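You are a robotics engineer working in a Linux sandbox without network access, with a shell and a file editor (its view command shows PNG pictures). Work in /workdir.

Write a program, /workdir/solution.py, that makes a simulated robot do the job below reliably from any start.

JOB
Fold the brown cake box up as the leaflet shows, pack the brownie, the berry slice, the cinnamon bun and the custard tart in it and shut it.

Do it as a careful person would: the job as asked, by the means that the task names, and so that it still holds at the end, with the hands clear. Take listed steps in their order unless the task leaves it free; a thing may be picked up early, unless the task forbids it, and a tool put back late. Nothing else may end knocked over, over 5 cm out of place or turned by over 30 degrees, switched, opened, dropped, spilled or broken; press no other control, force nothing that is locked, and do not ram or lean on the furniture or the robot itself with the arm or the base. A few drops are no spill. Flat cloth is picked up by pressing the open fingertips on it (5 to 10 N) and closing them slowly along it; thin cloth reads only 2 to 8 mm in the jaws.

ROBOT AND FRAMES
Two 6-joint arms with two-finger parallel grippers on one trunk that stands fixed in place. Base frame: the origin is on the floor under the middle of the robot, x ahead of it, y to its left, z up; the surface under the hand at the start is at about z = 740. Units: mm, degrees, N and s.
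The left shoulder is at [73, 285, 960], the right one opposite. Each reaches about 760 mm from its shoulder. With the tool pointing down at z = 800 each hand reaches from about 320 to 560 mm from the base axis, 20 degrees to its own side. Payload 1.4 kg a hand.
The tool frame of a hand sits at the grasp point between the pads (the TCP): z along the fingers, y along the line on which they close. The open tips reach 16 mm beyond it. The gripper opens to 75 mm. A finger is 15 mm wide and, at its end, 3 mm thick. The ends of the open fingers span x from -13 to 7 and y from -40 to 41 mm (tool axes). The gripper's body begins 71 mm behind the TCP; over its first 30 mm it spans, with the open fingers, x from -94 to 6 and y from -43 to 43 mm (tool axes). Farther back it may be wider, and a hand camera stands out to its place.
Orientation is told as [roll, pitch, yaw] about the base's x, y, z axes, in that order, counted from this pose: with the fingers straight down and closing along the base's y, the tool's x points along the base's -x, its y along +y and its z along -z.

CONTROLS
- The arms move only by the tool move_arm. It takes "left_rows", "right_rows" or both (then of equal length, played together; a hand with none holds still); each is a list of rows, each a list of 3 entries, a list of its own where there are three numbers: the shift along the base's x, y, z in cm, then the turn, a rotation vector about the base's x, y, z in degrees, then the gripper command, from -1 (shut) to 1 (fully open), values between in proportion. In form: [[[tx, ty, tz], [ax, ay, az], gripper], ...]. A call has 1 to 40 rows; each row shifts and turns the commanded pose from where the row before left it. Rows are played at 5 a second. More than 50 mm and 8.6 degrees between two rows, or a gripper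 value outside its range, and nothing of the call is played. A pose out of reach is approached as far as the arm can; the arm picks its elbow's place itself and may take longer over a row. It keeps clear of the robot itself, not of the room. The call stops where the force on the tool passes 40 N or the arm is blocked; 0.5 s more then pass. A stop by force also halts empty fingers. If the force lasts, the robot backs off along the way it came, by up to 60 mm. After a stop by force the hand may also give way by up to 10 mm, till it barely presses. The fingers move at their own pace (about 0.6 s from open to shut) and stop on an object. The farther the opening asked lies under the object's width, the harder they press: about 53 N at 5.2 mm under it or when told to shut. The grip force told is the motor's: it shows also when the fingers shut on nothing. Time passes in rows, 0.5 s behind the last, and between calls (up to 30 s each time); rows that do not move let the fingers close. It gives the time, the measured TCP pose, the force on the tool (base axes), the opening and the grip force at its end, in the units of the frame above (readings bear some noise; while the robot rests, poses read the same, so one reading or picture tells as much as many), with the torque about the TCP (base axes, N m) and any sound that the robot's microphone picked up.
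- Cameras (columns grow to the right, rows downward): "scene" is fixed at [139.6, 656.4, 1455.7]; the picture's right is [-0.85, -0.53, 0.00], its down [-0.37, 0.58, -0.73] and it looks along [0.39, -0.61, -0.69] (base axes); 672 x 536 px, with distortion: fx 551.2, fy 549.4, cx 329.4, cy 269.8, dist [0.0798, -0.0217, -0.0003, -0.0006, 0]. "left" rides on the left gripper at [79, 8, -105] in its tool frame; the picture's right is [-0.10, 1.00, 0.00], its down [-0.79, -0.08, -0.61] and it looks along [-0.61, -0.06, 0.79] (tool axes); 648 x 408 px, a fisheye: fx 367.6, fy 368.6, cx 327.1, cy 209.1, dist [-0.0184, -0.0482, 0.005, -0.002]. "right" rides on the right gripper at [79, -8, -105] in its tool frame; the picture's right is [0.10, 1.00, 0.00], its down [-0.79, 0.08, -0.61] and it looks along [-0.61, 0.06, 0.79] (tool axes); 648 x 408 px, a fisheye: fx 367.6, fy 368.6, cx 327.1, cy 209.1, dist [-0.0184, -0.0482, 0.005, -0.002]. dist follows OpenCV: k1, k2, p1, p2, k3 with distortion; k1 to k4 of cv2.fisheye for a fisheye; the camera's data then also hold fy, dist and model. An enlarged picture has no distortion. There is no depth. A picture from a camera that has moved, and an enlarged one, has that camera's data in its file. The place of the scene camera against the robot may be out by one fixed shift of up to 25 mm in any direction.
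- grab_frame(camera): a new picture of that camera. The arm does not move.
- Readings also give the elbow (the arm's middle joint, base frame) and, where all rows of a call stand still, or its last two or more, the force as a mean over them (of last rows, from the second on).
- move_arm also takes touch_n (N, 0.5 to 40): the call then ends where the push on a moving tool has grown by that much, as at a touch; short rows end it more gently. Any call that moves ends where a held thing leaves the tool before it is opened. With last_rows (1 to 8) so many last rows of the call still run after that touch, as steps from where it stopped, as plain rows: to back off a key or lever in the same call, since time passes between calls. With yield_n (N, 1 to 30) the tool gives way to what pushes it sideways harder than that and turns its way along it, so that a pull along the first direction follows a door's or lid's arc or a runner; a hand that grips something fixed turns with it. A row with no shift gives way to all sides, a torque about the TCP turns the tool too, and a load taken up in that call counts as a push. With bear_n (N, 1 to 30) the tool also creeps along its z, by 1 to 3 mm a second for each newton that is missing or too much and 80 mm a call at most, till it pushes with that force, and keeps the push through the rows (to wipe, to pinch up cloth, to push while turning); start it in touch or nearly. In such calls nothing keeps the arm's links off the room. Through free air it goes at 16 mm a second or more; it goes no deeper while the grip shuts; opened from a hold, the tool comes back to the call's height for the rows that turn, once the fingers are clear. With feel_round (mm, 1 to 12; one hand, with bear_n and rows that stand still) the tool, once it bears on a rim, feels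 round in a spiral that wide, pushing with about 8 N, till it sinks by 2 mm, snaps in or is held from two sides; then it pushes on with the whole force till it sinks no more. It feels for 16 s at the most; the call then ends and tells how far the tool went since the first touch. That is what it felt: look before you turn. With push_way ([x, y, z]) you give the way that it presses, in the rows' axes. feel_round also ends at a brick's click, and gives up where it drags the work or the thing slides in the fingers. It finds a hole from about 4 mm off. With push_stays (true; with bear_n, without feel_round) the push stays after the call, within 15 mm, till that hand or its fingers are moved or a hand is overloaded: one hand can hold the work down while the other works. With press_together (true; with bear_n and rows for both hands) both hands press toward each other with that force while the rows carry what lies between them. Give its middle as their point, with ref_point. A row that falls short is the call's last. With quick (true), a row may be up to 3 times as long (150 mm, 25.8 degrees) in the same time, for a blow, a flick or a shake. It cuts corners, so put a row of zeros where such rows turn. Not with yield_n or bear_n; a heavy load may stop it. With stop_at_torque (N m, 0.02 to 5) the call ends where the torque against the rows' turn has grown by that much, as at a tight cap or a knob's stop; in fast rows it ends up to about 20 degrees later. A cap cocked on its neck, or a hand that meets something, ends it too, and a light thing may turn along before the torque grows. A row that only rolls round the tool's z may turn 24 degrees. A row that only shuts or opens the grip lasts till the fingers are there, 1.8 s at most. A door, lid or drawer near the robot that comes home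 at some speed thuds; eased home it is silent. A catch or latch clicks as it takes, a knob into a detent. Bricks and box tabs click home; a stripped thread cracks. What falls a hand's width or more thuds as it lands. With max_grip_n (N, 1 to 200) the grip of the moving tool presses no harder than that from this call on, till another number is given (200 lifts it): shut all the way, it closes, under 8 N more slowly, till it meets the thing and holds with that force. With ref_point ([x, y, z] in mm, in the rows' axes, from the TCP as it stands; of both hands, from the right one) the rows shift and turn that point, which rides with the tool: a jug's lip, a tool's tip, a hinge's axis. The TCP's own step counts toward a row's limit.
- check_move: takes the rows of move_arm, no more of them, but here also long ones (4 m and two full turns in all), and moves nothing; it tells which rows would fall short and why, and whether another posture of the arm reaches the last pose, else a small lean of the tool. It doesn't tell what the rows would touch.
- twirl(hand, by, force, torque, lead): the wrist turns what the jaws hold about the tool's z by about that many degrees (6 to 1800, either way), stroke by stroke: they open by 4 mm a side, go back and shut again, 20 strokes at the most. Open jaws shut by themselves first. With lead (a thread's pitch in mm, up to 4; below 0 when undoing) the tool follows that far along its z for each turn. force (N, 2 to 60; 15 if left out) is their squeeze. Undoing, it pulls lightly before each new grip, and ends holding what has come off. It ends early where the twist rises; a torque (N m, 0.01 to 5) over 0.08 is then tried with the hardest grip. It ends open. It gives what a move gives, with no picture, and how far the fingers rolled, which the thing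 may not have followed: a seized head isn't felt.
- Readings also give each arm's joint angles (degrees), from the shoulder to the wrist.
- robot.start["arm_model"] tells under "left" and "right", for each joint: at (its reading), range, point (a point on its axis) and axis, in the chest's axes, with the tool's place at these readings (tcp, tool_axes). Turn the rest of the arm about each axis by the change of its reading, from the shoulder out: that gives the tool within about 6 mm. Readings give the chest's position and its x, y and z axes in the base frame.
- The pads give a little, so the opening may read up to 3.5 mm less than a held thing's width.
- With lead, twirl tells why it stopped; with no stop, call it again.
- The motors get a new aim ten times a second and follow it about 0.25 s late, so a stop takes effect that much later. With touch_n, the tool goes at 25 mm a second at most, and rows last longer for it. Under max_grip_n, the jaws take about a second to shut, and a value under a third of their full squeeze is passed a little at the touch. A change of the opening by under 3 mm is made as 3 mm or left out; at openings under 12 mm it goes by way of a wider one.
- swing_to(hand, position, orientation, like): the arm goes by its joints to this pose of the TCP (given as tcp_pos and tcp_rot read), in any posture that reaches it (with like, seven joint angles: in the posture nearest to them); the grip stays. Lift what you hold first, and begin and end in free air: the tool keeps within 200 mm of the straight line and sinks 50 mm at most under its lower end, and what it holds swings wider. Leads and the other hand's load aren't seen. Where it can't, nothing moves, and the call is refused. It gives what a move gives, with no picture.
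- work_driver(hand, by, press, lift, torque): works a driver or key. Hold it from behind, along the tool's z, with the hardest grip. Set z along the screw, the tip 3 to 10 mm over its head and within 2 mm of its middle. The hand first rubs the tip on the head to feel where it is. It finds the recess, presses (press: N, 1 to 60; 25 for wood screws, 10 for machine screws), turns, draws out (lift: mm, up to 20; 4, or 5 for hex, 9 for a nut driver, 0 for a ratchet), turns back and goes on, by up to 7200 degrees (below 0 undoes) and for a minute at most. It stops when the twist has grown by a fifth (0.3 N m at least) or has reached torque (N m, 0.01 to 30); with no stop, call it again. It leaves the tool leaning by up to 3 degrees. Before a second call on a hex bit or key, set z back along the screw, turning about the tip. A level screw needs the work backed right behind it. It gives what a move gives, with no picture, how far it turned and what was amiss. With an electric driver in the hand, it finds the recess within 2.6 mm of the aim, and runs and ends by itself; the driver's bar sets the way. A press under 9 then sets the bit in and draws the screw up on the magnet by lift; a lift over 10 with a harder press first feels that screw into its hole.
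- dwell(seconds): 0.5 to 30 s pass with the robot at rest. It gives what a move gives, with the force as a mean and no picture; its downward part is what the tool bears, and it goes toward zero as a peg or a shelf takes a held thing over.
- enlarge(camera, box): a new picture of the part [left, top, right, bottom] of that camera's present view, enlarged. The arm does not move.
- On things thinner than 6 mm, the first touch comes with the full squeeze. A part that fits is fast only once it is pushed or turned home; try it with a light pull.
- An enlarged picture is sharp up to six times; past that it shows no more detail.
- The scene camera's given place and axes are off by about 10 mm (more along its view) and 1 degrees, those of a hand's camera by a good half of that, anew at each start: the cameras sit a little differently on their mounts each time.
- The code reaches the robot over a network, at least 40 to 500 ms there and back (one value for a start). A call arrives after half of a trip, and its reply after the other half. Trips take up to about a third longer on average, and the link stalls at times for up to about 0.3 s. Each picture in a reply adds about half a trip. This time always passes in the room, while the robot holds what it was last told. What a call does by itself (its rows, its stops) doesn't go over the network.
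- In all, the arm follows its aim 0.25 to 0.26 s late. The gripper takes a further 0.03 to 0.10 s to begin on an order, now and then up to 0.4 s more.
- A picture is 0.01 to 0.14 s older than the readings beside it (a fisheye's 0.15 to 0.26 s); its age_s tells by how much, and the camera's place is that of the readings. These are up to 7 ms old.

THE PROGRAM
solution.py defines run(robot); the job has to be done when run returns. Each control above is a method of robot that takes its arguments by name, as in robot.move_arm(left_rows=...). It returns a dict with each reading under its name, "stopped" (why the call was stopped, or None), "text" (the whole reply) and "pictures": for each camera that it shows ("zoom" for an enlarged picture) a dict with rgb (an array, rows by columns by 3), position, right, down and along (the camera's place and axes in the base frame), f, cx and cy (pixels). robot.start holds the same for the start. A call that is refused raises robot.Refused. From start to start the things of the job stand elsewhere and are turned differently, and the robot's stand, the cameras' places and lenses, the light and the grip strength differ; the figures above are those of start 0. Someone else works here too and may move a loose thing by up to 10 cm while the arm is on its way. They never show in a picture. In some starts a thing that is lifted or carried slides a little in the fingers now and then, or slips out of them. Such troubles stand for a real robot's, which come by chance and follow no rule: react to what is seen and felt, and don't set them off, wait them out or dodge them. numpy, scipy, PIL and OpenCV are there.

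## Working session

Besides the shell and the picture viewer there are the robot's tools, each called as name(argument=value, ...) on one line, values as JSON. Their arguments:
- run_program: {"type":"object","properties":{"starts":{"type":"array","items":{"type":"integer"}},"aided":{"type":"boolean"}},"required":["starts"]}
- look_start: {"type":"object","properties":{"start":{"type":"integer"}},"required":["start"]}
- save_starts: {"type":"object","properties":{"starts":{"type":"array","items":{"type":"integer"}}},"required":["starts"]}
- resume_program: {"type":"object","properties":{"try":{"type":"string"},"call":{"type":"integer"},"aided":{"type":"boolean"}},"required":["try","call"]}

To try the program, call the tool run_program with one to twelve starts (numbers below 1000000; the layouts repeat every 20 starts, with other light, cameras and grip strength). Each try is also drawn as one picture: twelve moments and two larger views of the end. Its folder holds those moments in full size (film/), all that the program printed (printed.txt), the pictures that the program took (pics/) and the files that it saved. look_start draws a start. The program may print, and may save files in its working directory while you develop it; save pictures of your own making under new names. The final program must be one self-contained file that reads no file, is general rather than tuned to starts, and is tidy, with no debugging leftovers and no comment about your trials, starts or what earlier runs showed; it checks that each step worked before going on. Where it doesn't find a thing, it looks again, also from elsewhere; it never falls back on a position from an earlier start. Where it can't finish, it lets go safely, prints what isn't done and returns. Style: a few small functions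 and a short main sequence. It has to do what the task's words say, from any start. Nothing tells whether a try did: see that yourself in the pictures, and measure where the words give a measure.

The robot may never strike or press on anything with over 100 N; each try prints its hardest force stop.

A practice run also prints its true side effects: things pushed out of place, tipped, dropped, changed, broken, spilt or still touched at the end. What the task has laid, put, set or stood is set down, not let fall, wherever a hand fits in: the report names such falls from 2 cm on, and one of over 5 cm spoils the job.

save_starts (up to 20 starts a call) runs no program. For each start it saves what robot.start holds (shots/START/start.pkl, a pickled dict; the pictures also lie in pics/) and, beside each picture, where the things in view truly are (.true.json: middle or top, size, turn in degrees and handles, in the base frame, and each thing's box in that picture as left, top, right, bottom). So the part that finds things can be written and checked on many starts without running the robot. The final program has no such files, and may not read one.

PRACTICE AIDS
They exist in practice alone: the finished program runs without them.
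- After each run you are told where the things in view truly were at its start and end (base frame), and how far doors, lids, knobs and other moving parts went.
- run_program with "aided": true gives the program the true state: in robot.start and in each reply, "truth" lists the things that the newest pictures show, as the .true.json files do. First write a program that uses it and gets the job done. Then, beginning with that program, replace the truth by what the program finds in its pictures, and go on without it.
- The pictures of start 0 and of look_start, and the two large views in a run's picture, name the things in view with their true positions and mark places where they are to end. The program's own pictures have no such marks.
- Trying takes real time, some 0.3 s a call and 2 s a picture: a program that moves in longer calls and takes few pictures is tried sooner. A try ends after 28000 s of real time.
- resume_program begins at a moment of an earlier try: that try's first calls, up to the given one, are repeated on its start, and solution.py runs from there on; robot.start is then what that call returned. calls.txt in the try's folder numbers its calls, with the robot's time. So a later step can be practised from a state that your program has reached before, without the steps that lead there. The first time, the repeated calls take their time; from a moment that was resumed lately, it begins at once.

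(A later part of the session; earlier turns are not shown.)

```bash
cd /workdir/d3; cat rig.py core.py
```

```text
# ---------------------------------------------------------------- the robot

TIP = np.array([0, 0, 16.0])


class Trouble(Exception):
    """A step did not work."""


class Rig:
    """The robot, moved by where its hands truly are."""

    def __init__(self, robot):
        self.robot, self.last, self.belief = robot, robot.start, Belief()
        self.command = {hand: self.reading(hand) for hand in SIDE}
        self.opening = {hand: 75.0 for hand in SIDE}
        self.told = {hand: inv(self.reading(hand)) @ camera_pose(robot.start['pictures'][hand]) for hand in SIDE}
        self.mount, self.looked_from = {}, dict(self.command)
        self.furniture, self.table_edge, self.slate, self.view, self.busy = [], 0, None, None, set()

    def reading(self, hand):
        return pose(self.last[hand + '_tcp_pos'], Rotation.from_euler('xyz', self.last[hand + '_tcp_rot'], degrees=True).as_matrix() @ DOWN)

    def joints(self, hand):
        return np.delete(np.array(self.last[hand + '_joint angles'], float), 2)

    def width(self, hand):
        return min(75.0, self.last[hand + '_width'])

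    def tool(self, hand):
        """Where the tool truly is."""
        return self.reading(hand) @ twist(self.belief.error(hand, self.joints(hand)) @ self.belief.mean)

    def joints_for(self, hand, T):
        q = ik(hand, T)
        for _ in range(2):
            if np.isnan(q[0]):
                raise Trouble(f'the {hand} hand cannot reach {T[:3, 3].round()}')
            q = ik(hand, T @ inv(twist(self.belief.error(hand, q) @ self.belief.mean)))
        if np.isnan(q[0]):
            raise Trouble(f'the {hand} hand cannot reach {T[:3, 3].round()}')
        return q

    def aim(self, hand, T, force=None, at=TIP):
        """The pose to command so that the soft arm comes to T, pushing with that force at that point of the tool."""
        q = self.joints_for(hand, T)
        return fk(hand, q if force is None else q + torques(hand, q, force, at) / STIFFNESS)

    def steps(self, hand, way, step, turn):
        """Divides a list of (commanded pose, opening) into rows' worth."""
        steps, last = [], self.command[hand]
        for T, opening in way:
            shift, spin = T[:3, 3] - last[:3, 3], untwist(T @ inv(last))[3:]
            n = int(max(np.linalg.norm(shift) / step, np.linalg.norm(spin) / turn)) + 1
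            steps += [(pose(last[:3, 3] + shift * i / n, twist(np.r_[0, 0, 0, spin * i / n])[:3, :3] @ last[:3, :3]), opening) for i in range(1, n + 1)]
            last = T
        return steps

    def row(self, hand, T, opening):
        shift, spin = T[:3, 3] - self.command[hand][:3, 3], untwist(T @ inv(self.command[hand]))[3:]
        self.command[hand], self.opening[hand] = T, opening
        return [(shift / 10).tolist(), spin.tolist(), float(np.clip(opening / 37.5 - 1, -1, 1))]

    def play(self, ways, step=40, turn=8, wait=0, **options):
        """Moves one hand or both along their ways; false if that was stopped."""
        while ways:
            steps = {hand: self.steps(hand, way, step, turn) for hand, way in ways.items()}
            count = max(map(len, steps.values())) + wait
            steps = {hand: s + s[-1:] * (count - len(s)) for hand, s in steps.items()}
            self.last = self.robot.move_arm(**{hand + '_rows': [self.row(hand, *s) for s in steps[hand][:40]] for hand in steps}, **options)
            note(self, ways)
            played, stopped = 40, self.last['stopped']
            if stopped:
                self.command.update({hand: self.reading(hand) for hand in ways})
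                if 'left the tool' not in str(stopped):
                    return False
                played = int(re.search(r'stopped in row (\d+)', self.last['text'])[1]) - 1
            ways, wait = {hand: s[played:] for hand, s in steps.items() if s[played:]}, 0
        return True

    def go(self, hand, T, opening=None, force=None, at=TIP, **options):
        return self.play({hand: [(self.aim(hand, T, force, at), self.opening[hand] if opening is None else opening)]}, **options)

    def grip(self, hand, opening, **options):
        return self.play({hand: [(self.command[hand], opening)]}, **options)

    def settle(self, hand, T, within=0.8):
        """Takes up what the joints' friction leaves of a move through free air."""
        for _ in range(4):
            if np.linalg.norm(apply(self.tool(hand), TIP) - apply(T, TIP)) < within:
                break
            q = ik(hand, self.command[hand]) + self.joints_for(hand, T) - ik(hand, self.reading(hand))
            if np.isnan(q[0]) or not self.play({hand: [(fk(hand, q), self.opening[hand])]}):
                break

    def push(self, hand):
        return -np.array(self.last[hand + '_ft_force'])

    def picture(self, hand):
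        """A new picture, and the function that gives its camera's true pose from the belief's mean."""
        self.last = {**self.last, **self.robot.grab_frame(camera=hand)}
        pic, other = prepare(self.last['pictures'][hand]), OTHER[hand]
        if hand not in self.mount:
            self.mount[hand] = camera_in_hand(pic, self.told[hand], self.width(hand))
        read, error = camera_pose(pic) @ inv(self.told[hand]), self.belief.error(hand, self.joints(hand))
        keep = 0.9 * np.exp(-np.linalg.norm(untwist(inv(self.looked_from[hand]) @ read) / [150, 150, 150, 40, 40, 40]))
        self.belief.loosen((hand, 'slack'), SLACK * np.sqrt(1 - keep**2), keep)
        self.looked_from[hand] = read

        def camera(mean):
            return read @ twist(error @ mean) @ self.mount[hand]

        arm = balls(other, self.joints(other), self.width(other))
        arm[:, :3] = apply(inv(camera(self.belief.mean)) @ self.tool(other) @ inv(self.reading(other)), arm[:, :3])
        hide_robot(pic, self.mount[hand], self.width(hand), arm)
        return pic, camera

    def look(self, hand, shifted=3.0, spans=(0, 130)):
        """Brings the belief up to date with a picture of the box, which may have shifted. False if it is not found."""
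        pic, camera = self.picture(hand)
        self.belief.loosen('box', np.array([1, 1, 0, 0, 0, 0.4]) * shifted)
        for span in spans:
            belief = deepcopy(self.belief)
            found = belief.update(pic, camera, span)
            noted(self, hand, pic, camera, belief, span)  # DEBUG
            if found:
                self.belief.mean, self.belief.cov = belief.mean, belief.cov
                break
        self.view = pic, camera(self.belief.mean)
        return found


# ---------------------------------------------------------------- planning
# A track is a list of parts, a part a list of (pose, opening); the first part brings the hand to the card.
# A step offers its tracks as tracks(box, angles), each under a key.

ELBOW_ROOM = 35
PARK = {hand: ik(hand, pose([250, 560 * s, 960], rot(Z, 50 * s) @ DOWN)) for hand, s in SIDE.items()}


def tool_pose(tips, way, camera):
    """The tool with the middle of its fingertips at a point, pointing this way, its camera toward that side."""
    z = unit(way)
    x = unit(camera - np.dot(camera, z) * z)
    return pose(np.asarray(tips, float) - 16 * z, np.column_stack([x, np.cross(z, x), z]))


def back(T, by):
    return T @ pose(-by * Z)


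def above(T, by):
    return pose(by * Z) @ T


def cards(box, angles, but=()):
    """The panels that stand off the table, as solids."""
    return [SHAPES[name][0] @ inv(box @ T) for name, T in folded(angles).items() if name not in but and apply(T, SHAPES[name][1])[:, 2].max() > 9]


def other_arm(rig, hand):
    """Balls on the other arm, where it holds something or else where it is parked."""
    hand = OTHER[hand]
    return balls(hand, rig.joints(hand) if hand in rig.busy else PARK[hand], rig.width(hand))


def spare(rig, b, card):
    """The room round an arm's balls, in mm; a mm from the card counts as 3."""
    palm = b[:-11][b[:-11, 3] > 12]
    return min(clearance(b[:-3], BODY + rig.furniture), 3 * clearance(b, card), gap(palm, b[-3:]), (palm[:, 2] - palm[:, 3]).min() - TABLE + 10)


def choices(rig, hand, tracks, moving=(), box=None, angles=None):
    """(room, key, balls on the arm's way) for each track that the hand could take; a degree left to a joint counts as 3 mm."""
    box, angles = rig.belief.box() if box is None else box, angles or rig.belief.angles()
    whole, still = cards(box, angles), cards(box, angles, moving)
    for key, track in tracks(box, angles):
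        stops = [(ik(hand, T), width, still if i else whole) for i, part in enumerate(track) for T, width in part[:-1:max(1, len(part) // 4)] + part[-1:]]
        least = min(min(3 * margin(q), 2 * (q[2] - 30)) for q, _, _ in stops)
        if least > 0:
            way = [balls(hand, q, width) for q, width, _ in stops]
            yield min(least, *(spare(rig, b, stop[2]) for b, stop in zip(way, stops))), key, np.vstack(way)


def first_best(plans, enough):
    """Of plans that begin with their room, the first with enough, or else that with the most."""
    best = (-np.inf, None, None)
    for plan in plans:
        best = max(best, plan, key=lambda plan: plan[0])
        if best[0] >= enough:
            break
    return best


def roomiest(options, arm, enough=30):
    return first_best(((min(least, gap(way, arm) - ELBOW_ROOM), key, way) for least, key, way in options), enough)


def roomiest_pair(lefts, rights, enough=25):
    """(room, the left hand's key, the right one's) for two hands that work at once."""
    lefts, rights = (sorted(options, key=lambda option: -min(option[0], enough)) for options in (lefts, rights))
    best = (-np.inf, None, None)
    for left, right in product(lefts, rights):
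        if min(left[0], right[0], enough) > best[0]:
            best = max(best, (min(left[0], right[0], gap(left[2], right[2]) - ELBOW_ROOM), left[1], right[1]), key=lambda plan: plan[0])
    return best


def standing_room(rig, box, angles):
    """The room that the box would have on the table at this place."""
    P = apply(box, edge_points(folded(angles), slice(None, None, 3))[0])
    walls = apply(box, [[-87, -45, 0], [-87, 45, 0], [0, 91, 0]])[:, 0].min() - rig.table_edge
    return min(clearance(np.c_[P, np.zeros(len(P))], BODY + rig.furniture), walls + 25)


def best_place(rig, usual, work, enough=25):
    """A place for the box near the usual (x, y, yaw), with room for it and, by work(box), for the hands."""
    offsets = np.stack(np.meshgrid(*[np.arange(-3, 4)] * 3), -1).reshape(-1, 3)
    best, now, angles = (-np.inf, None), rig.belief.box(), rig.belief.angles()
    for offset in offsets[np.argsort((offsets**2).sum(1), kind='stable')]:
        x, y, yaw = usual + offset * [20, 25, 8]
        box = pose([x, y, now[2, 3]], rot(Z, yaw))
        least = min(standing_room(rig, B, angles) + more for B, more in zip(between(now, box, 3)[1:], (15, 0)))
        if least > best[0]:
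            best = max(best, (min(least, work(box)), box), key=lambda b: b[0])
        if best[0] > enough - 1.5 * (offset**2).sum():
            break
    print('  place room %.0f' % best[0], untwist(best[1])[[0, 1, 5]])  # DEBUG
    return best[1]


# ---------------------------------------------------------------- moving

def follow(rig, hand, part, force=None, **options):
    if not rig.play({hand: [(rig.aim(hand, T, force), width) for T, width in part]}, **options):
        raise Trouble(f'the {hand} hand ran into something')


def joint_path(corners):
    """Joint angles a row apart, from the first of these to the last."""
    return [q for a, b in zip(corners, corners[1:]) if np.abs(b - a).max() > 0.01
            for q in np.linspace(a, b, int(np.abs((b - a) / [4.5, 4.5, 5, 7, 7, 7]).max()) + 2)[1:]]


def travel(rig, hand, goal, width):
    """Swings the arm to these joint angles, raised as far as it takes to clear what is in the way."""
    start, card, arm = rig.joints(hand), cards(rig.belief.box(), rig.belief.angles()), balls(OTHER[hand], rig.joints(OTHER[hand]), 75)

    def raised(first, second, bend):
        up = np.array([0, -1, bend, 1 - bend, 0, 0])
        return joint_path([start, *np.clip([start + first * up, goal + second * up], LOW + 3, HIGH - 3), goal])

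    def cost(path):
        return sum(max(0, 70 - min(spare(rig, b, card), gap(b, arm) - ELBOW_ROOM))**2 for b in (balls(hand, q, 75) for q in path)) + 300 * len(path)

    if np.abs(goal - start).max() > 1:
        path = min((raised(a, b, bend) for a in (0, 12, 28) for b in (0, 12, 28) for bend in (0, 0.6)), key=cost)
        if not rig.play({hand: [(fk(hand, q), width) for q in path]}, step=48, turn=8.4, max_grip_n=200):
            raise Trouble(f'the {hand} arm ran into something')
        rig.command[hand] = rig.reading(hand)


def park(rig, hand):
    if hand not in rig.busy and np.abs(rig.joints(hand) - PARK[hand]).max() > 6:
        travel(rig, hand, PARK[hand], 75)


def choose(rig, hand, tracks, moving=()):
    return needs_room(roomiest(choices(rig, hand, tracks, moving), other_arm(rig, hand)))[0]


def needs_room(plan):
    said('  room %.0f' % plan[0], *[p for p in plan[1:] if isinstance(p, tuple)])  # DEBUG
    if plan[0] < -10:
        raise Trouble('there is no room to work')
    return plan[1:]


def go_to(rig, hand, tracks, key):
    park(rig, OTHER[hand])
    start, width = dict(tracks(rig.belief.box(), rig.belief.angles()))[key][0][0]
    travel(rig, hand, rig.joints_for(hand, start), width)


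def approach(rig, hand, tracks, key):
    """Goes to the start of a track and looks there. Gives the track as the box is then seen."""
    belief, before = rig.belief, rig.belief.box()
    go_to(rig, hand, tracks, key)
    if not rig.look(hand):
        raise Trouble(f'the {hand} hand does not see the box')
    if np.linalg.norm(untwist(inv(before) @ belief.box()) * [1, 1, 1, 0, 0, 2]) > 35:
        raise Trouble('the box has been moved')
    return dict(tracks(belief.box(), belief.angles()))[key]


def press(rig, hand, T, force, at=TIP, deepest=15):
    """Builds up this push, a mostly downward one, at that point of the tool, over the pose T and not far under it."""
    for _ in range(8):
        pressed, height = -rig.push(hand)[2], (rig.tool(hand) - T)[2, 3]
        if pressed > -force[2] - 4 or height < -deepest:
            break
        rig.go(hand, above(T, height), force=force * min(1, (pressed + 10) / -force[2]), at=at, step=8)


def withdraw(rig, hand):
    """Eases off, opens the hand and draws it up and away."""
    T, opening = rig.reading(hand), min(75, rig.width(hand) + 35)
    if np.abs(rig.joints(hand) - PARK[hand]).max() > 6:
        rig.play({hand: [(T, rig.opening[hand]), *[(T, opening)] * 3, (above(back(T, 50), 35), opening)]}, step=15, max_grip_n=200)
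    rig.busy.discard(hand)


def between(A, B, count):
    """Poses from A to B, both lying flat."""
    turn = untwist(B @ inv(A))[5]
    return [pose(A[:3, 3] + f * (B - A)[:3, 3], rot(Z, f * turn) @ A[:3, :3]) for f in np.linspace(0, 1, count)]


class Stance:
    """A hand's way of working at a crease. In the crease's frame x points outward, away from the floor of the box.
    The fingers close along x, the camera lies toward c * y, and the hand leans toward the camera.
    Pad 1 is the outer one, pad -1 the inner one, 0 their middle."""

    def __init__(self, rig, hand, box, crease, offset, c, lean):
        _, at, axis, _ = PANELS[crease]
        self.rig, self.hand, self.crease, self.c, self.lean = rig, hand, crease, c, lean
        self.frame = box @ pose(np.array([*at, 0]) + offset * np.abs(axis), np.column_stack([np.cross(Z, axis), -axis, Z]))

    def corner(self, pad, width):
        return np.array([np.interp(self.lean, [-5, 5], [-5, 6.5]), self.c * pad * width / 2, 16])

    def pose(self, x, z, width=0, tilt=0, pad=-1):
        """The tool's pose with that pad's tip at (x, z), the hand tilted inward."""
        R = rot(Y, -tilt) @ rot(X, -self.c * self.lean) @ np.column_stack([self.c * Y, self.c * X, -Z])
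        return self.frame @ pose([x, 0, z] - R @ self.corner(pad, width), R)

    def part(self, keys):
        return [(self.pose(*key), key[2]) for key in keys]

    def stop(self, x, z, width=0, tilt=0, pad=-1, force=(0, 0), opening=None):
        aim = self.rig.aim(self.hand, self.pose(x, z, width, tilt, pad), self.frame[:3, [0, 2]] @ force, self.corner(pad, width))
        return aim, width if opening is None else opening

    def go(self, *stops, **options):
        if not self.rig.play({self.hand: stops}, **options):
            raise Trouble(f'the {self.hand} hand ran into something')

    def width(self):
        return self.rig.width(self.hand)

    def tip(self, pad=-1, more=0):
        return apply(inv(self.frame) @ self.rig.tool(self.hand), self.corner(pad, self.width() + more))[[0, 2]]

    def tilt(self):
        return np.degrees(np.arcsin(self.c * self.rig.tool(self.hand)[2, 1]))

    def push(self):
        return self.rig.push(self.hand) @ self.frame[:3, [0, 2]]


def stances(rig, hand, crease, offsets, leans, parts):
    """The tracks that these parts, lists of (x, z, width, tilt), give in each stance."""
    def tracks(box, angles):
        for key in ((offset, c, lean) for lean in leans for offset in offsets for c in (-1, 1)):
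            yield key, [Stance(rig, hand, box, crease, *key).part(keys) for keys in parts]
    return tracks
```

```bash
cd /workdir/d3; cat survey.py carry.py sides.py flaps.py e2.py
```

```text
# ---------------------------------------------------------------- the table

CELL = 3.0
GRID = np.stack(np.meshgrid(np.arange(100, 860, CELL), np.arange(-520, 640, CELL), [TABLE + 4], indexing='ij'), -1)[:, :, 0]


def top_view(views, grid):
    """The colours at a grid of points, each from the nearest camera that shows it, as shares of the table's colour; else NaN."""
    colours, nearest = np.full(grid.shape, np.nan), np.full(grid.shape[:2], np.inf)
    for pic, camera in views:
        P = apply(inv(camera), grid)
        far, uv = np.linalg.norm(P, axis=2), project(pic, P)
        seen = (sample(np.pad(pic['clear'], 1).astype(np.float32), uv + 1) > 0.99) & (P[..., 2] > 0.6 * far)
        rgb = sample(pic['rgb'].astype(np.float32), uv) + 5
        plain = rgb[seen & (np.ptp(rgb, axis=2) < 0.2 * rgb.mean(2)) & (far < 1.3 * far.min() + 20)]
        if len(plain) > 200:
            use = seen & (far < nearest)
            colours[use], nearest[use] = rgb[use] / np.median(plain[plain[:, 1] >= np.percentile(plain[:, 1], 35)], axis=0), far[use]
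    return colours


def frame_round(points):
    """The frame and the half sizes of the smallest rectangle round points on the table."""
    middle, size, turn = cv2.minAreaRect(points[:, :2].astype(np.float32))
    return pose([*middle, TABLE], rot(Z, turn)), np.array(size) / 2


def leaflet_in(P):
    """The leaflet as a solid: it leans back from the straight edge that it shows to the robot."""
    ways = [rot(Z, a) @ X for a in range(-50, 51)]
    way = max(ways, key=lambda way: np.sum(P @ way < np.percentile(P @ way, 1) + 15))
    frame = pose(TABLE * Z + (np.percentile(P @ way, 1) - 5) * way, np.column_stack([way, np.cross(Z, way), Z]))
    x, y, _ = apply(inv(frame), P).T
    return block([0, y[x < 30].min() - 15, -50], [150, y[x < 30].max() + 15, 290], frame @ pose(R=rot(Y, 15)))


def table_edge_in(light, bare, start):
    """The x, toward the robot from start, where the brightness first changes all along y."""
    change = cv2.dilate(np.nan_to_num(np.abs(light[2:] - light[:-2])), np.ones((5, 1), np.uint8))
    counted, x = (bare & grown(np.isfinite(light), -2))[1:-1], GRID[1:-1, 0, 0]
    share = ((change > 0.07) & counted).sum(1) / (counted.sum(1) + 40)
    return x[(x < start) & (share > 0.5)].max(initial=GRID[0, 0, 0]) - 5


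def furnish(rig, views):
    """Finds the leaflet, the slate and the table's edge in pictures of the table."""
    colours, box = top_view(views, GRID), rig.belief.box()
    light, warmth = np.log(colours.mean(2)), np.log(colours[..., 0] / colours[..., 2])
    local = np.dstack([apply(inv(box), GRID)[..., :2], np.ones(light.shape + (2,))])
    blank = np.any([(local @ planes.T).max(2) < 12 for planes, _, _ in SHAPES.values()], axis=0)
    vivid, dark = grown((np.ptp(colours, axis=2) > 0.3 * colours.max(2)) & ~blank, -2), (light < -0.45) & ~blank
    slates = [p for p in patches(grown(grown(dark | grown(vivid, 3), -4), 4)) if 1500 < p.sum() < 7000 and (p & dark).sum() > 0.3 * p.sum()]
    if not slates:
        raise Trouble('the slate is not found')
    slate = max(slates, key=lambda p: (p & vivid).sum())
    rig.slate, half = frame_round(GRID[slate])
    rig.furniture = [block([*-half, 0], [*half, 36], rig.slate)]
    paper = grown(grown((light + 4 * warmth > 0.22) & ~blank & ~grown(slate, 5) & (GRID[..., 0] > box[0, 3]), -5), 5)
    paper = max(patches(paper), key=lambda p: (p & vivid).sum(), default=paper)
    if paper.sum() > 500:
        rig.furniture.append(leaflet_in(GRID[paper]))
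    rig.table_edge = table_edge_in(light, ~blank & ~grown(slate, 3), box[0, 3] - 40)
    return colours, slate, paper  # DEBUG


def table_views(rig):
    """Goes over the table with the hand cameras; gives each picture with its camera's pose, and whether it showed the box."""
    for hand, x, y, turn in (('left', 370, 260, -90), ('left', 370, 450, -90), ('left', 370, 80, -90), ('right', 370, -80, -75), ('right', 400, -280, 0)):
        if hand not in rig.busy:
            park(rig, OTHER[hand])
            travel(rig, hand, ik(hand, pose([x, y, TABLE + 225], rot(Z, turn) @ DOWN)), 75)
            found = rig.look(hand, shifted=0, spans=(0, 130) if rig.belief.spread('box')[0] < 50 else (250,))
            yield rig.view, found


def survey(rig):
    rig.look('left', spans=(250,))
    views, found = zip(*table_views(rig))
    if not any(found):
        raise Trouble('the box is not found')
    furnish(rig, views)
    print('edge', rig.table_edge, 'slate', untwist(rig.slate)[[0, 1, 5]], len(rig.furniture), found, bstr(rig.belief))  # DEBUG


def view_tracks(middle, bearing, box, angles):
    for turn, height in product((0, 20, -20, 40, -40), (215, 185)):
        way = rot(Z, bearing + turn) @ X
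        yield (turn, height), [[(box @ tool_pose([0, middle, height] - 105 * way, -Z, -way), 75)]]


def inspect(rig):
    """Looks down on the box, from one side after another, till its place and its creases are known."""
    belief, seen = rig.belief, False
    on_lid = set(belief.unsure()) & set(family('back')) or belief.angles()['lid'] > 15
    for view in ((130, 0), (130, 50), (100, -50)) if on_lid else ((0, -90), (0, 0), (0, 70)):
        tracks = partial(view_tracks, *view)
        room, key, _ = roomiest(choices(rig, 'left', tracks), other_arm(rig, 'left'))
        if room > 0:
            go_to(rig, 'left', tracks, key)
            seen = rig.look('left', shifted=0 if seen else 10) or seen
        if seen and not belief.unsure():
            break
    if not seen:
        belief.loosen('box', [60, 60, 0, 0, 0, 15])
        if not any(found for _, found in table_views(rig)):
            raise Trouble('the box is lost')
    print('    ', bstr(belief), tstr(), *map(short, belief.unsure()))  # DEBUG


def until(rig, task, done, step, tries=5):
    """Tries a step, and looks at the box after each try, till it is done."""
    for attempt in range(tries):
        if done():
            return
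        try:
            step(attempt)
        except Trouble as trouble:
            print(f'Another try to {task}: {trouble}.')
            for hand in SIDE:
                withdraw(rig, hand)
        inspect(rig)
    if not done():
        raise Trouble(f'could not {task}')


# ---------------------------------------------------------------- shifting the box

HOME = (395, 190, 0)


def tipped(box, grasp, most):
    """The part in which a hand tips the box forward, over its front crease."""
    return [(above(box, min(2, a / 5)) @ hinge([0, -91.5, 0], X, a) @ grasp, 0) for a in np.linspace(0, most, 12 if most else 1)]


def carry_tracks(goal, tip, box, angles):
    for lean, s, v, c in product((20, 30, 10, 0) if tip else (0, 20, -20), (-1, 1), (-35,) if tip else (25, -25), (-1, 1)):
        if angles['side', s] > 55:
            grasp = folded({('side', s): min(88, angles['side', s])})['side', s] @ tool_pose([s * 110, v, 1.5], rot(Z, s * lean) @ (-s * X), c * Y)
            yield (lean, s, v, c), ([(back(box @ grasp, 70), 60), (box @ grasp, 60)], [(B @ grasp, 0) for B in between(box, goal, 8)],
                                    tipped(goal, grasp, tip), [(goal @ grasp, 40), (back(goal @ grasp, 70), 40)])


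def pinch(rig, hand, force=200):
    """Shuts a hand on card."""
    rig.grip(hand, 0, max_grip_n=force, wait=3 if force > 100 else 10)
    if rig.width(hand) < 1.2:
        raise Trouble(f'the {hand} hand missed the card')


def slide(rig, hand, goal):
    """Slides the box, which that hand holds, to a new place. Gives the hand's pose in the box's frame."""
    belief = rig.belief
    now = belief.box()
    grasp, far = inv(now) @ rig.tool(hand), np.linalg.norm(untwist(inv(now) @ goal))
    belief.mean[belief.at['box']] = untwist(goal)
    belief.loosen('box', np.array([1, 1, 0, 0, 0, 0.4]) * min(8, far / 4))
    follow(rig, hand, [(B @ grasp, 0) for B in between(now, goal, 8)], -1.5 * Z, step=15, turn=3, wait=1)
    return grasp


def carry(rig, goal, tip=0):
    """The left hand slides the box to a place by a side wall, and there tips it forward by that much."""
    tracks = partial(carry_tracks, goal, tip)
    come, *_, leave = approach(rig, 'left', tracks, choose(rig, 'left', tracks, PANELS))
    follow(rig, 'left', come, step=20)
    pinch(rig, 'left')
    arc = tipped(goal, slide(rig, 'left', goal), tip)
    if tip:
        rig.belief.expect('front', 0.4 * tip, 10)
        follow(rig, 'left', arc + arc[::-1], step=15, turn=5)
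    rig.grip('left', 40, wait=2)
    follow(rig, 'left', leave, step=20)


def room_for(rig, hand, steps, moving, box=None):
    """The room that a hand has for all of these steps' tracks."""
    arm = balls(OTHER[hand], PARK[OTHER[hand]], 0)
    return min(roomiest(choices(rig, hand, tracks, moving, box), arm)[0] for tracks in steps)


def make_room(rig, steps, moving, usual=HOME):
    """Carries the box to where the left hand has room for these steps, unless it has that here."""
    belief, work = rig.belief, partial(room_for, rig, 'left', steps, moving)
    here = min(work(), standing_room(rig, belief.box(), belief.angles()) + 10)
    if here < 15 and max(belief.angles()['side', s] for s in (-1, 1)) > 55:
        goal = best_place(rig, usual, work)
        if min(work(goal), standing_room(rig, goal, belief.angles()) + 10) > here + 4:
            carry(rig, goal)
            inspect(rig)


# ---------------------------------------------------------------- the side walls

BITE = [[(-30, 85, 75, 0)], [(-18, 3, 75, -2), (-18, 3, 55, 42), (-55, 3, 75, 0), (-55, 3, 30, 42)]]


def side_tracks(rig, s):
    return stances(rig, 'left', ('side', s), (0, -35, 35), (10, 20, 0, -10, 30), BITE)


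def behind(angle, r, off=4):
    """The point, in a crease's frame, that lies off the middle of a wall at that angle, on its outer side."""
    c, s = np.cos(np.radians(angle)), np.sin(np.radians(angle))
    return r * c + off * s, 1.5 + r * s - off * c


def nip(hand, width, tilts, push, grip):
    """A small step in which the hand closes and tilts about its inner fingertip, which keeps bearing on the floor."""
    opening, at = max(width, hand.width() - 6), hand.tip(-1, 6)
    hand.go(*[hand.stop(*at, (hand.width() + opening) / 2 + 6, tilt, force=(-push / 5, -push), opening=opening) for tilt in tilts], max_grip_n=grip)
    TRACE.append('%.0f' % tang(hand.crease))  # DEBUG


def overbend(hand, most):
    """The outer fingertip alone presses a wall down as far as that angle, and eases off again."""
    rig = hand.rig
    start, floor = (rig.command['left'], rig.opening['left']), hand.tip()[1] - CARD
    for tilt, push in ((35, 18), (28, 21), (24, 24), (24, 26), (24, 28), (24, 29), (24, 30), (24, 30)):
        x, z = hand.tip(1)
        TRACE.append('%.0f/%.0f(%.0f,%.0f;%.0f,%.0f)' % (tang(hand.crease), np.degrees(np.arctan2(z - floor - 1.5, x)) + 2.5, x, z - floor, *hand.push()))  # DEBUG
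        if np.degrees(np.arctan2(z - floor - 1.5, x)) + 2.5 > most:
            break
        hand.go(hand.stop(x, z, hand.width(), tilt, 1, (-0.3 * push, -push), start[1]), step=6, turn=2.5, max_grip_n=40)
    hand.go(start, step=6, turn=3)


def bend(hand, inside, push, most):
    """Takes the wall by its edge, then, once it can be closed on, by its outer face."""
    for tilts in (range(0, 19, 3), (21, 24, 27), (31, 34), (37, 40), *[(40,)] * 3):
        if hand.width() > 1.1 * inside:
            nip(hand, inside, tilts, push, 12)
    reach, start = -hand.tip()[0], hand.tilt()
    if hand.width() < 1.1 * inside + 12 and reach > 25:
        for angle in (116, 124, 131, 138):
            x, z = np.subtract(behind(angle, 0.66 * reach, 1.5), (-reach, 4))
            if np.hypot(x, z) < hand.width() - 2:
                tilt = np.degrees(np.arctan2(z, x))
                nip(hand, np.hypot(x, z), np.linspace(start, tilt, int(abs(tilt - start) / 3) + 2)[1:], push, 28)
                start = tilt
        if reach > 42:
            overbend(hand, most)


def bite(rig, s, attempt):
    """One fingertip holds the floor down; the other pad takes a side wall, and the hand tilts and closes."""
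    belief, name, tracks = rig.belief, ('side', s), side_tracks(rig, s)
    make_room(rig, [tracks], family(name))
    key = choose(rig, 'left', tracks, family(name))
    approach(rig, 'left', tracks, key)
    hand, angle = Stance(rig, 'left', belief.box(), name, *key), belief.angles()[name]
    inside, push = min(55, 68 - 51 * np.cos(np.radians(angle - 4))), 22 if angle < 28 else 17
    level = (-1.5, -0.5, -2.4)[attempt % 3] if angle < 4 else 0
    T = hand.pose(37.5 - inside, 3 + 0.65 * level, 75, level, 0)
    follow(rig, 'left', [(above(T, 75), 75), (above(T, 8), 75)], step=15, max_grip_n=200)
    rig.settle('left', above(T, 8), 1.5)
    rig.go('left', T, step=4)
    press(rig, 'left', T, -push * Z, hand.corner(0 if angle < 4 else -1, 75), deepest=10)
    TRACE[:] = ['  bite %.0f:' % angle]  # DEBUG
    belief.expect(name, min(angle + 15, 85), 18)
    for t in (-1, 1):
        belief.loosen(('ear', s, t), 12 if angle > 62 else 1)
    rig.grip('left', 60, max_grip_n=12, wait=3)
    try:  # DEBUG
        bend(hand, inside, push, 151 + attempt / 2)
    finally:  # DEBUG
        print(*TRACE)  # DEBUG
    at, tilt, widths = hand.tip(-1, 6), hand.tilt(), [*np.arange(hand.width(), 75, 8), 75, 75]
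    hand.go(*[hand.stop(*at, width + 6, tilt, force=(0, -5), opening=lag) for width, lag in zip(widths[1:], widths)],
            hand.stop(at[0], 45, 81, tilt, opening=75), hand.stop(*BITE[0][0]), step=20, max_grip_n=200)


TRACE = []  # DEBUG


def raise_sides(rig):
    for s in sorted((1, -1), key=lambda s: -min(15, room_for(rig, 'left', [side_tracks(rig, s)], ()))):
        until(rig, 'raise a side wall', lambda: rig.belief.angles()['side', s] > 86.5, partial(bite, rig, s), 12)


# ---------------------------------------------------------------- ears and wings

def flap_pose(name, r, z, lean, c):
    """The tool's pose on the flat blank, pointing along a flap's crease, r out from it and z inward of the card."""
    _, at, axis, _ = PANELS[name]
    way, station = (-name[1] * X, 120) if name[0] == 'ear' else (-Y, 282)
    out = np.cross(Z, axis)
    return tool_pose([*at, CARD / 2] - station * way + r * out + z * Z, rot(np.cross(way, out), lean) @ way, c * out)


def roll_tracks(name, most, box, angles):
    """Pinches a flap, turns it about its crease and back to where it will rest, and lets go."""
    carrier, radius, now = (('side', name[1]), 40, angles[name]) if name[0] == 'ear' else ('back', 32, angles[name] + 12)
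    for raised in (0, 20, -15) if carrier == 'back' else (0, -8):
        for lean in (0, -20, 15, -35):
            for c in (-1, 1):
                def at(a, f=1):
                    return box @ folded({**angles, carrier: angles[carrier] + raised * f, name: a})[name] @ flap_pose(name, radius, 0, lean, c)

                rest = 0.6 * most - 6
                yield (raised, lean, c), ([(back(at(now, 0), 50), 56), (at(now, 0), 56)],
                                          [(at(a, min(1, i / 6)), 0) for i, a in enumerate(np.linspace(now, most, 13))],
                                          [(at(a, f), 0) for a, f in zip(np.linspace(most, rest, 7), np.linspace(1, 0, 7))],
                                          [(at(rest, 0), 28), (back(at(rest, 0), 50), 28)])


def fork_tracks(name, box, angles):
    """Straddles the panel that bears a flap, and sweeps the flap down on it, with some mm more for the arms' give."""
    parent, give = box @ folded(angles)[PANELS[name][0]], 20 if name[0] == 'wing' else 6
    for lean in (0, -25, 25):
        for c in (-1, 1):
            def at(r, z, out=0):
                return back(parent @ flap_pose(name, r + 12 + 6 * c, z / 2 - 5, lean, c), out), z + 10

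            sweep = [at(34 * np.cos(a) - give * f, 34 * np.sin(a)) for a, f in zip(np.radians([70, 90, 115, 140]), (0.3, 0.65, 0.85, 1))]
            yield (lean, c), ([at(0, 40, 75), at(38, 34, 45), at(38, 30)], sweep, [at(-40, 44), at(0, 48), at(25, 48), at(25, 48, 45), at(0, 40, 75)])


def reach_flap(rig, name, tracks):
    """Brings the open left hand to a flap; gives the rest of its track."""
    moving = family('back' if name in family('back') else PANELS[name][0])
    come, *rest = approach(rig, 'left', tracks, choose(rig, 'left', tracks, moving))
    follow(rig, 'left', come, step=20)
    for crease in ('back', 'lid') if name in family('lid') else (PANELS[name][0],):
        rig.belief.loosen(crease, 6 if name in family('lid') else 2)
    rig.belief.loosen(name, 25)
    return rest


def roll_flap(rig, name, tracks, force=0):
    turn, unturn, leave = reach_flap(rig, name, tracks)
    pinch(rig, 'left')
    follow(rig, 'left', turn, -force * Z, step=12, turn=6)
    print('  rolled %.0f w%.1f' % (tang(name), rig.width('left')))  # DEBUG
    follow(rig, 'left', unturn, step=12)
    if rig.width('left') > 1.2:
        rig.belief.expect(name, 60, 8)
    rig.grip('left', leave[0][1], wait=2)
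    follow(rig, 'left', leave, step=20)


def squeeze_flap(rig, name):
    sweep, leave = reach_flap(rig, name, partial(fork_tracks, name))
    follow(rig, 'left', sweep, step=8)
    pinch(rig, 'left', 30)
    print('  squeezed %.0f w%.1f' % (tang(name), rig.width('left')))  # DEBUG
    if 3.2 < rig.width('left') < 8:
        rig.belief.expect(name, 95, 3)
    rig.grip('left', 50, max_grip_n=200, wait=2)
    follow(rig, 'left', leave, step=15)


def fold_ear(rig, name, attempt):
    steps = partial(roll_tracks, name, 120), partial(fork_tracks, name)
    if rig.belief.angles()[name] < 45:
        make_room(rig, steps, family(PANELS[name][0]))
        roll_flap(rig, name, steps[0], 10)
    else:
        make_room(rig, steps[1:], family(PANELS[name][0]))
        squeeze_flap(rig, name)


def fold_ears(rig):
    for name in product(['ear'], (-1, 1), (1, -1)):
        until(rig, 'fold an ear in', lambda: rig.belief.angles()[name] > 85, partial(fold_ear, rig, name), 7)


def trial(rig):
    if stage(rig, 'a'):
        survey(rig)
        raise_sides(rig)
    if stage(rig, 'b'):
        fold_ears(rig)
    stage(rig, 'c')
```

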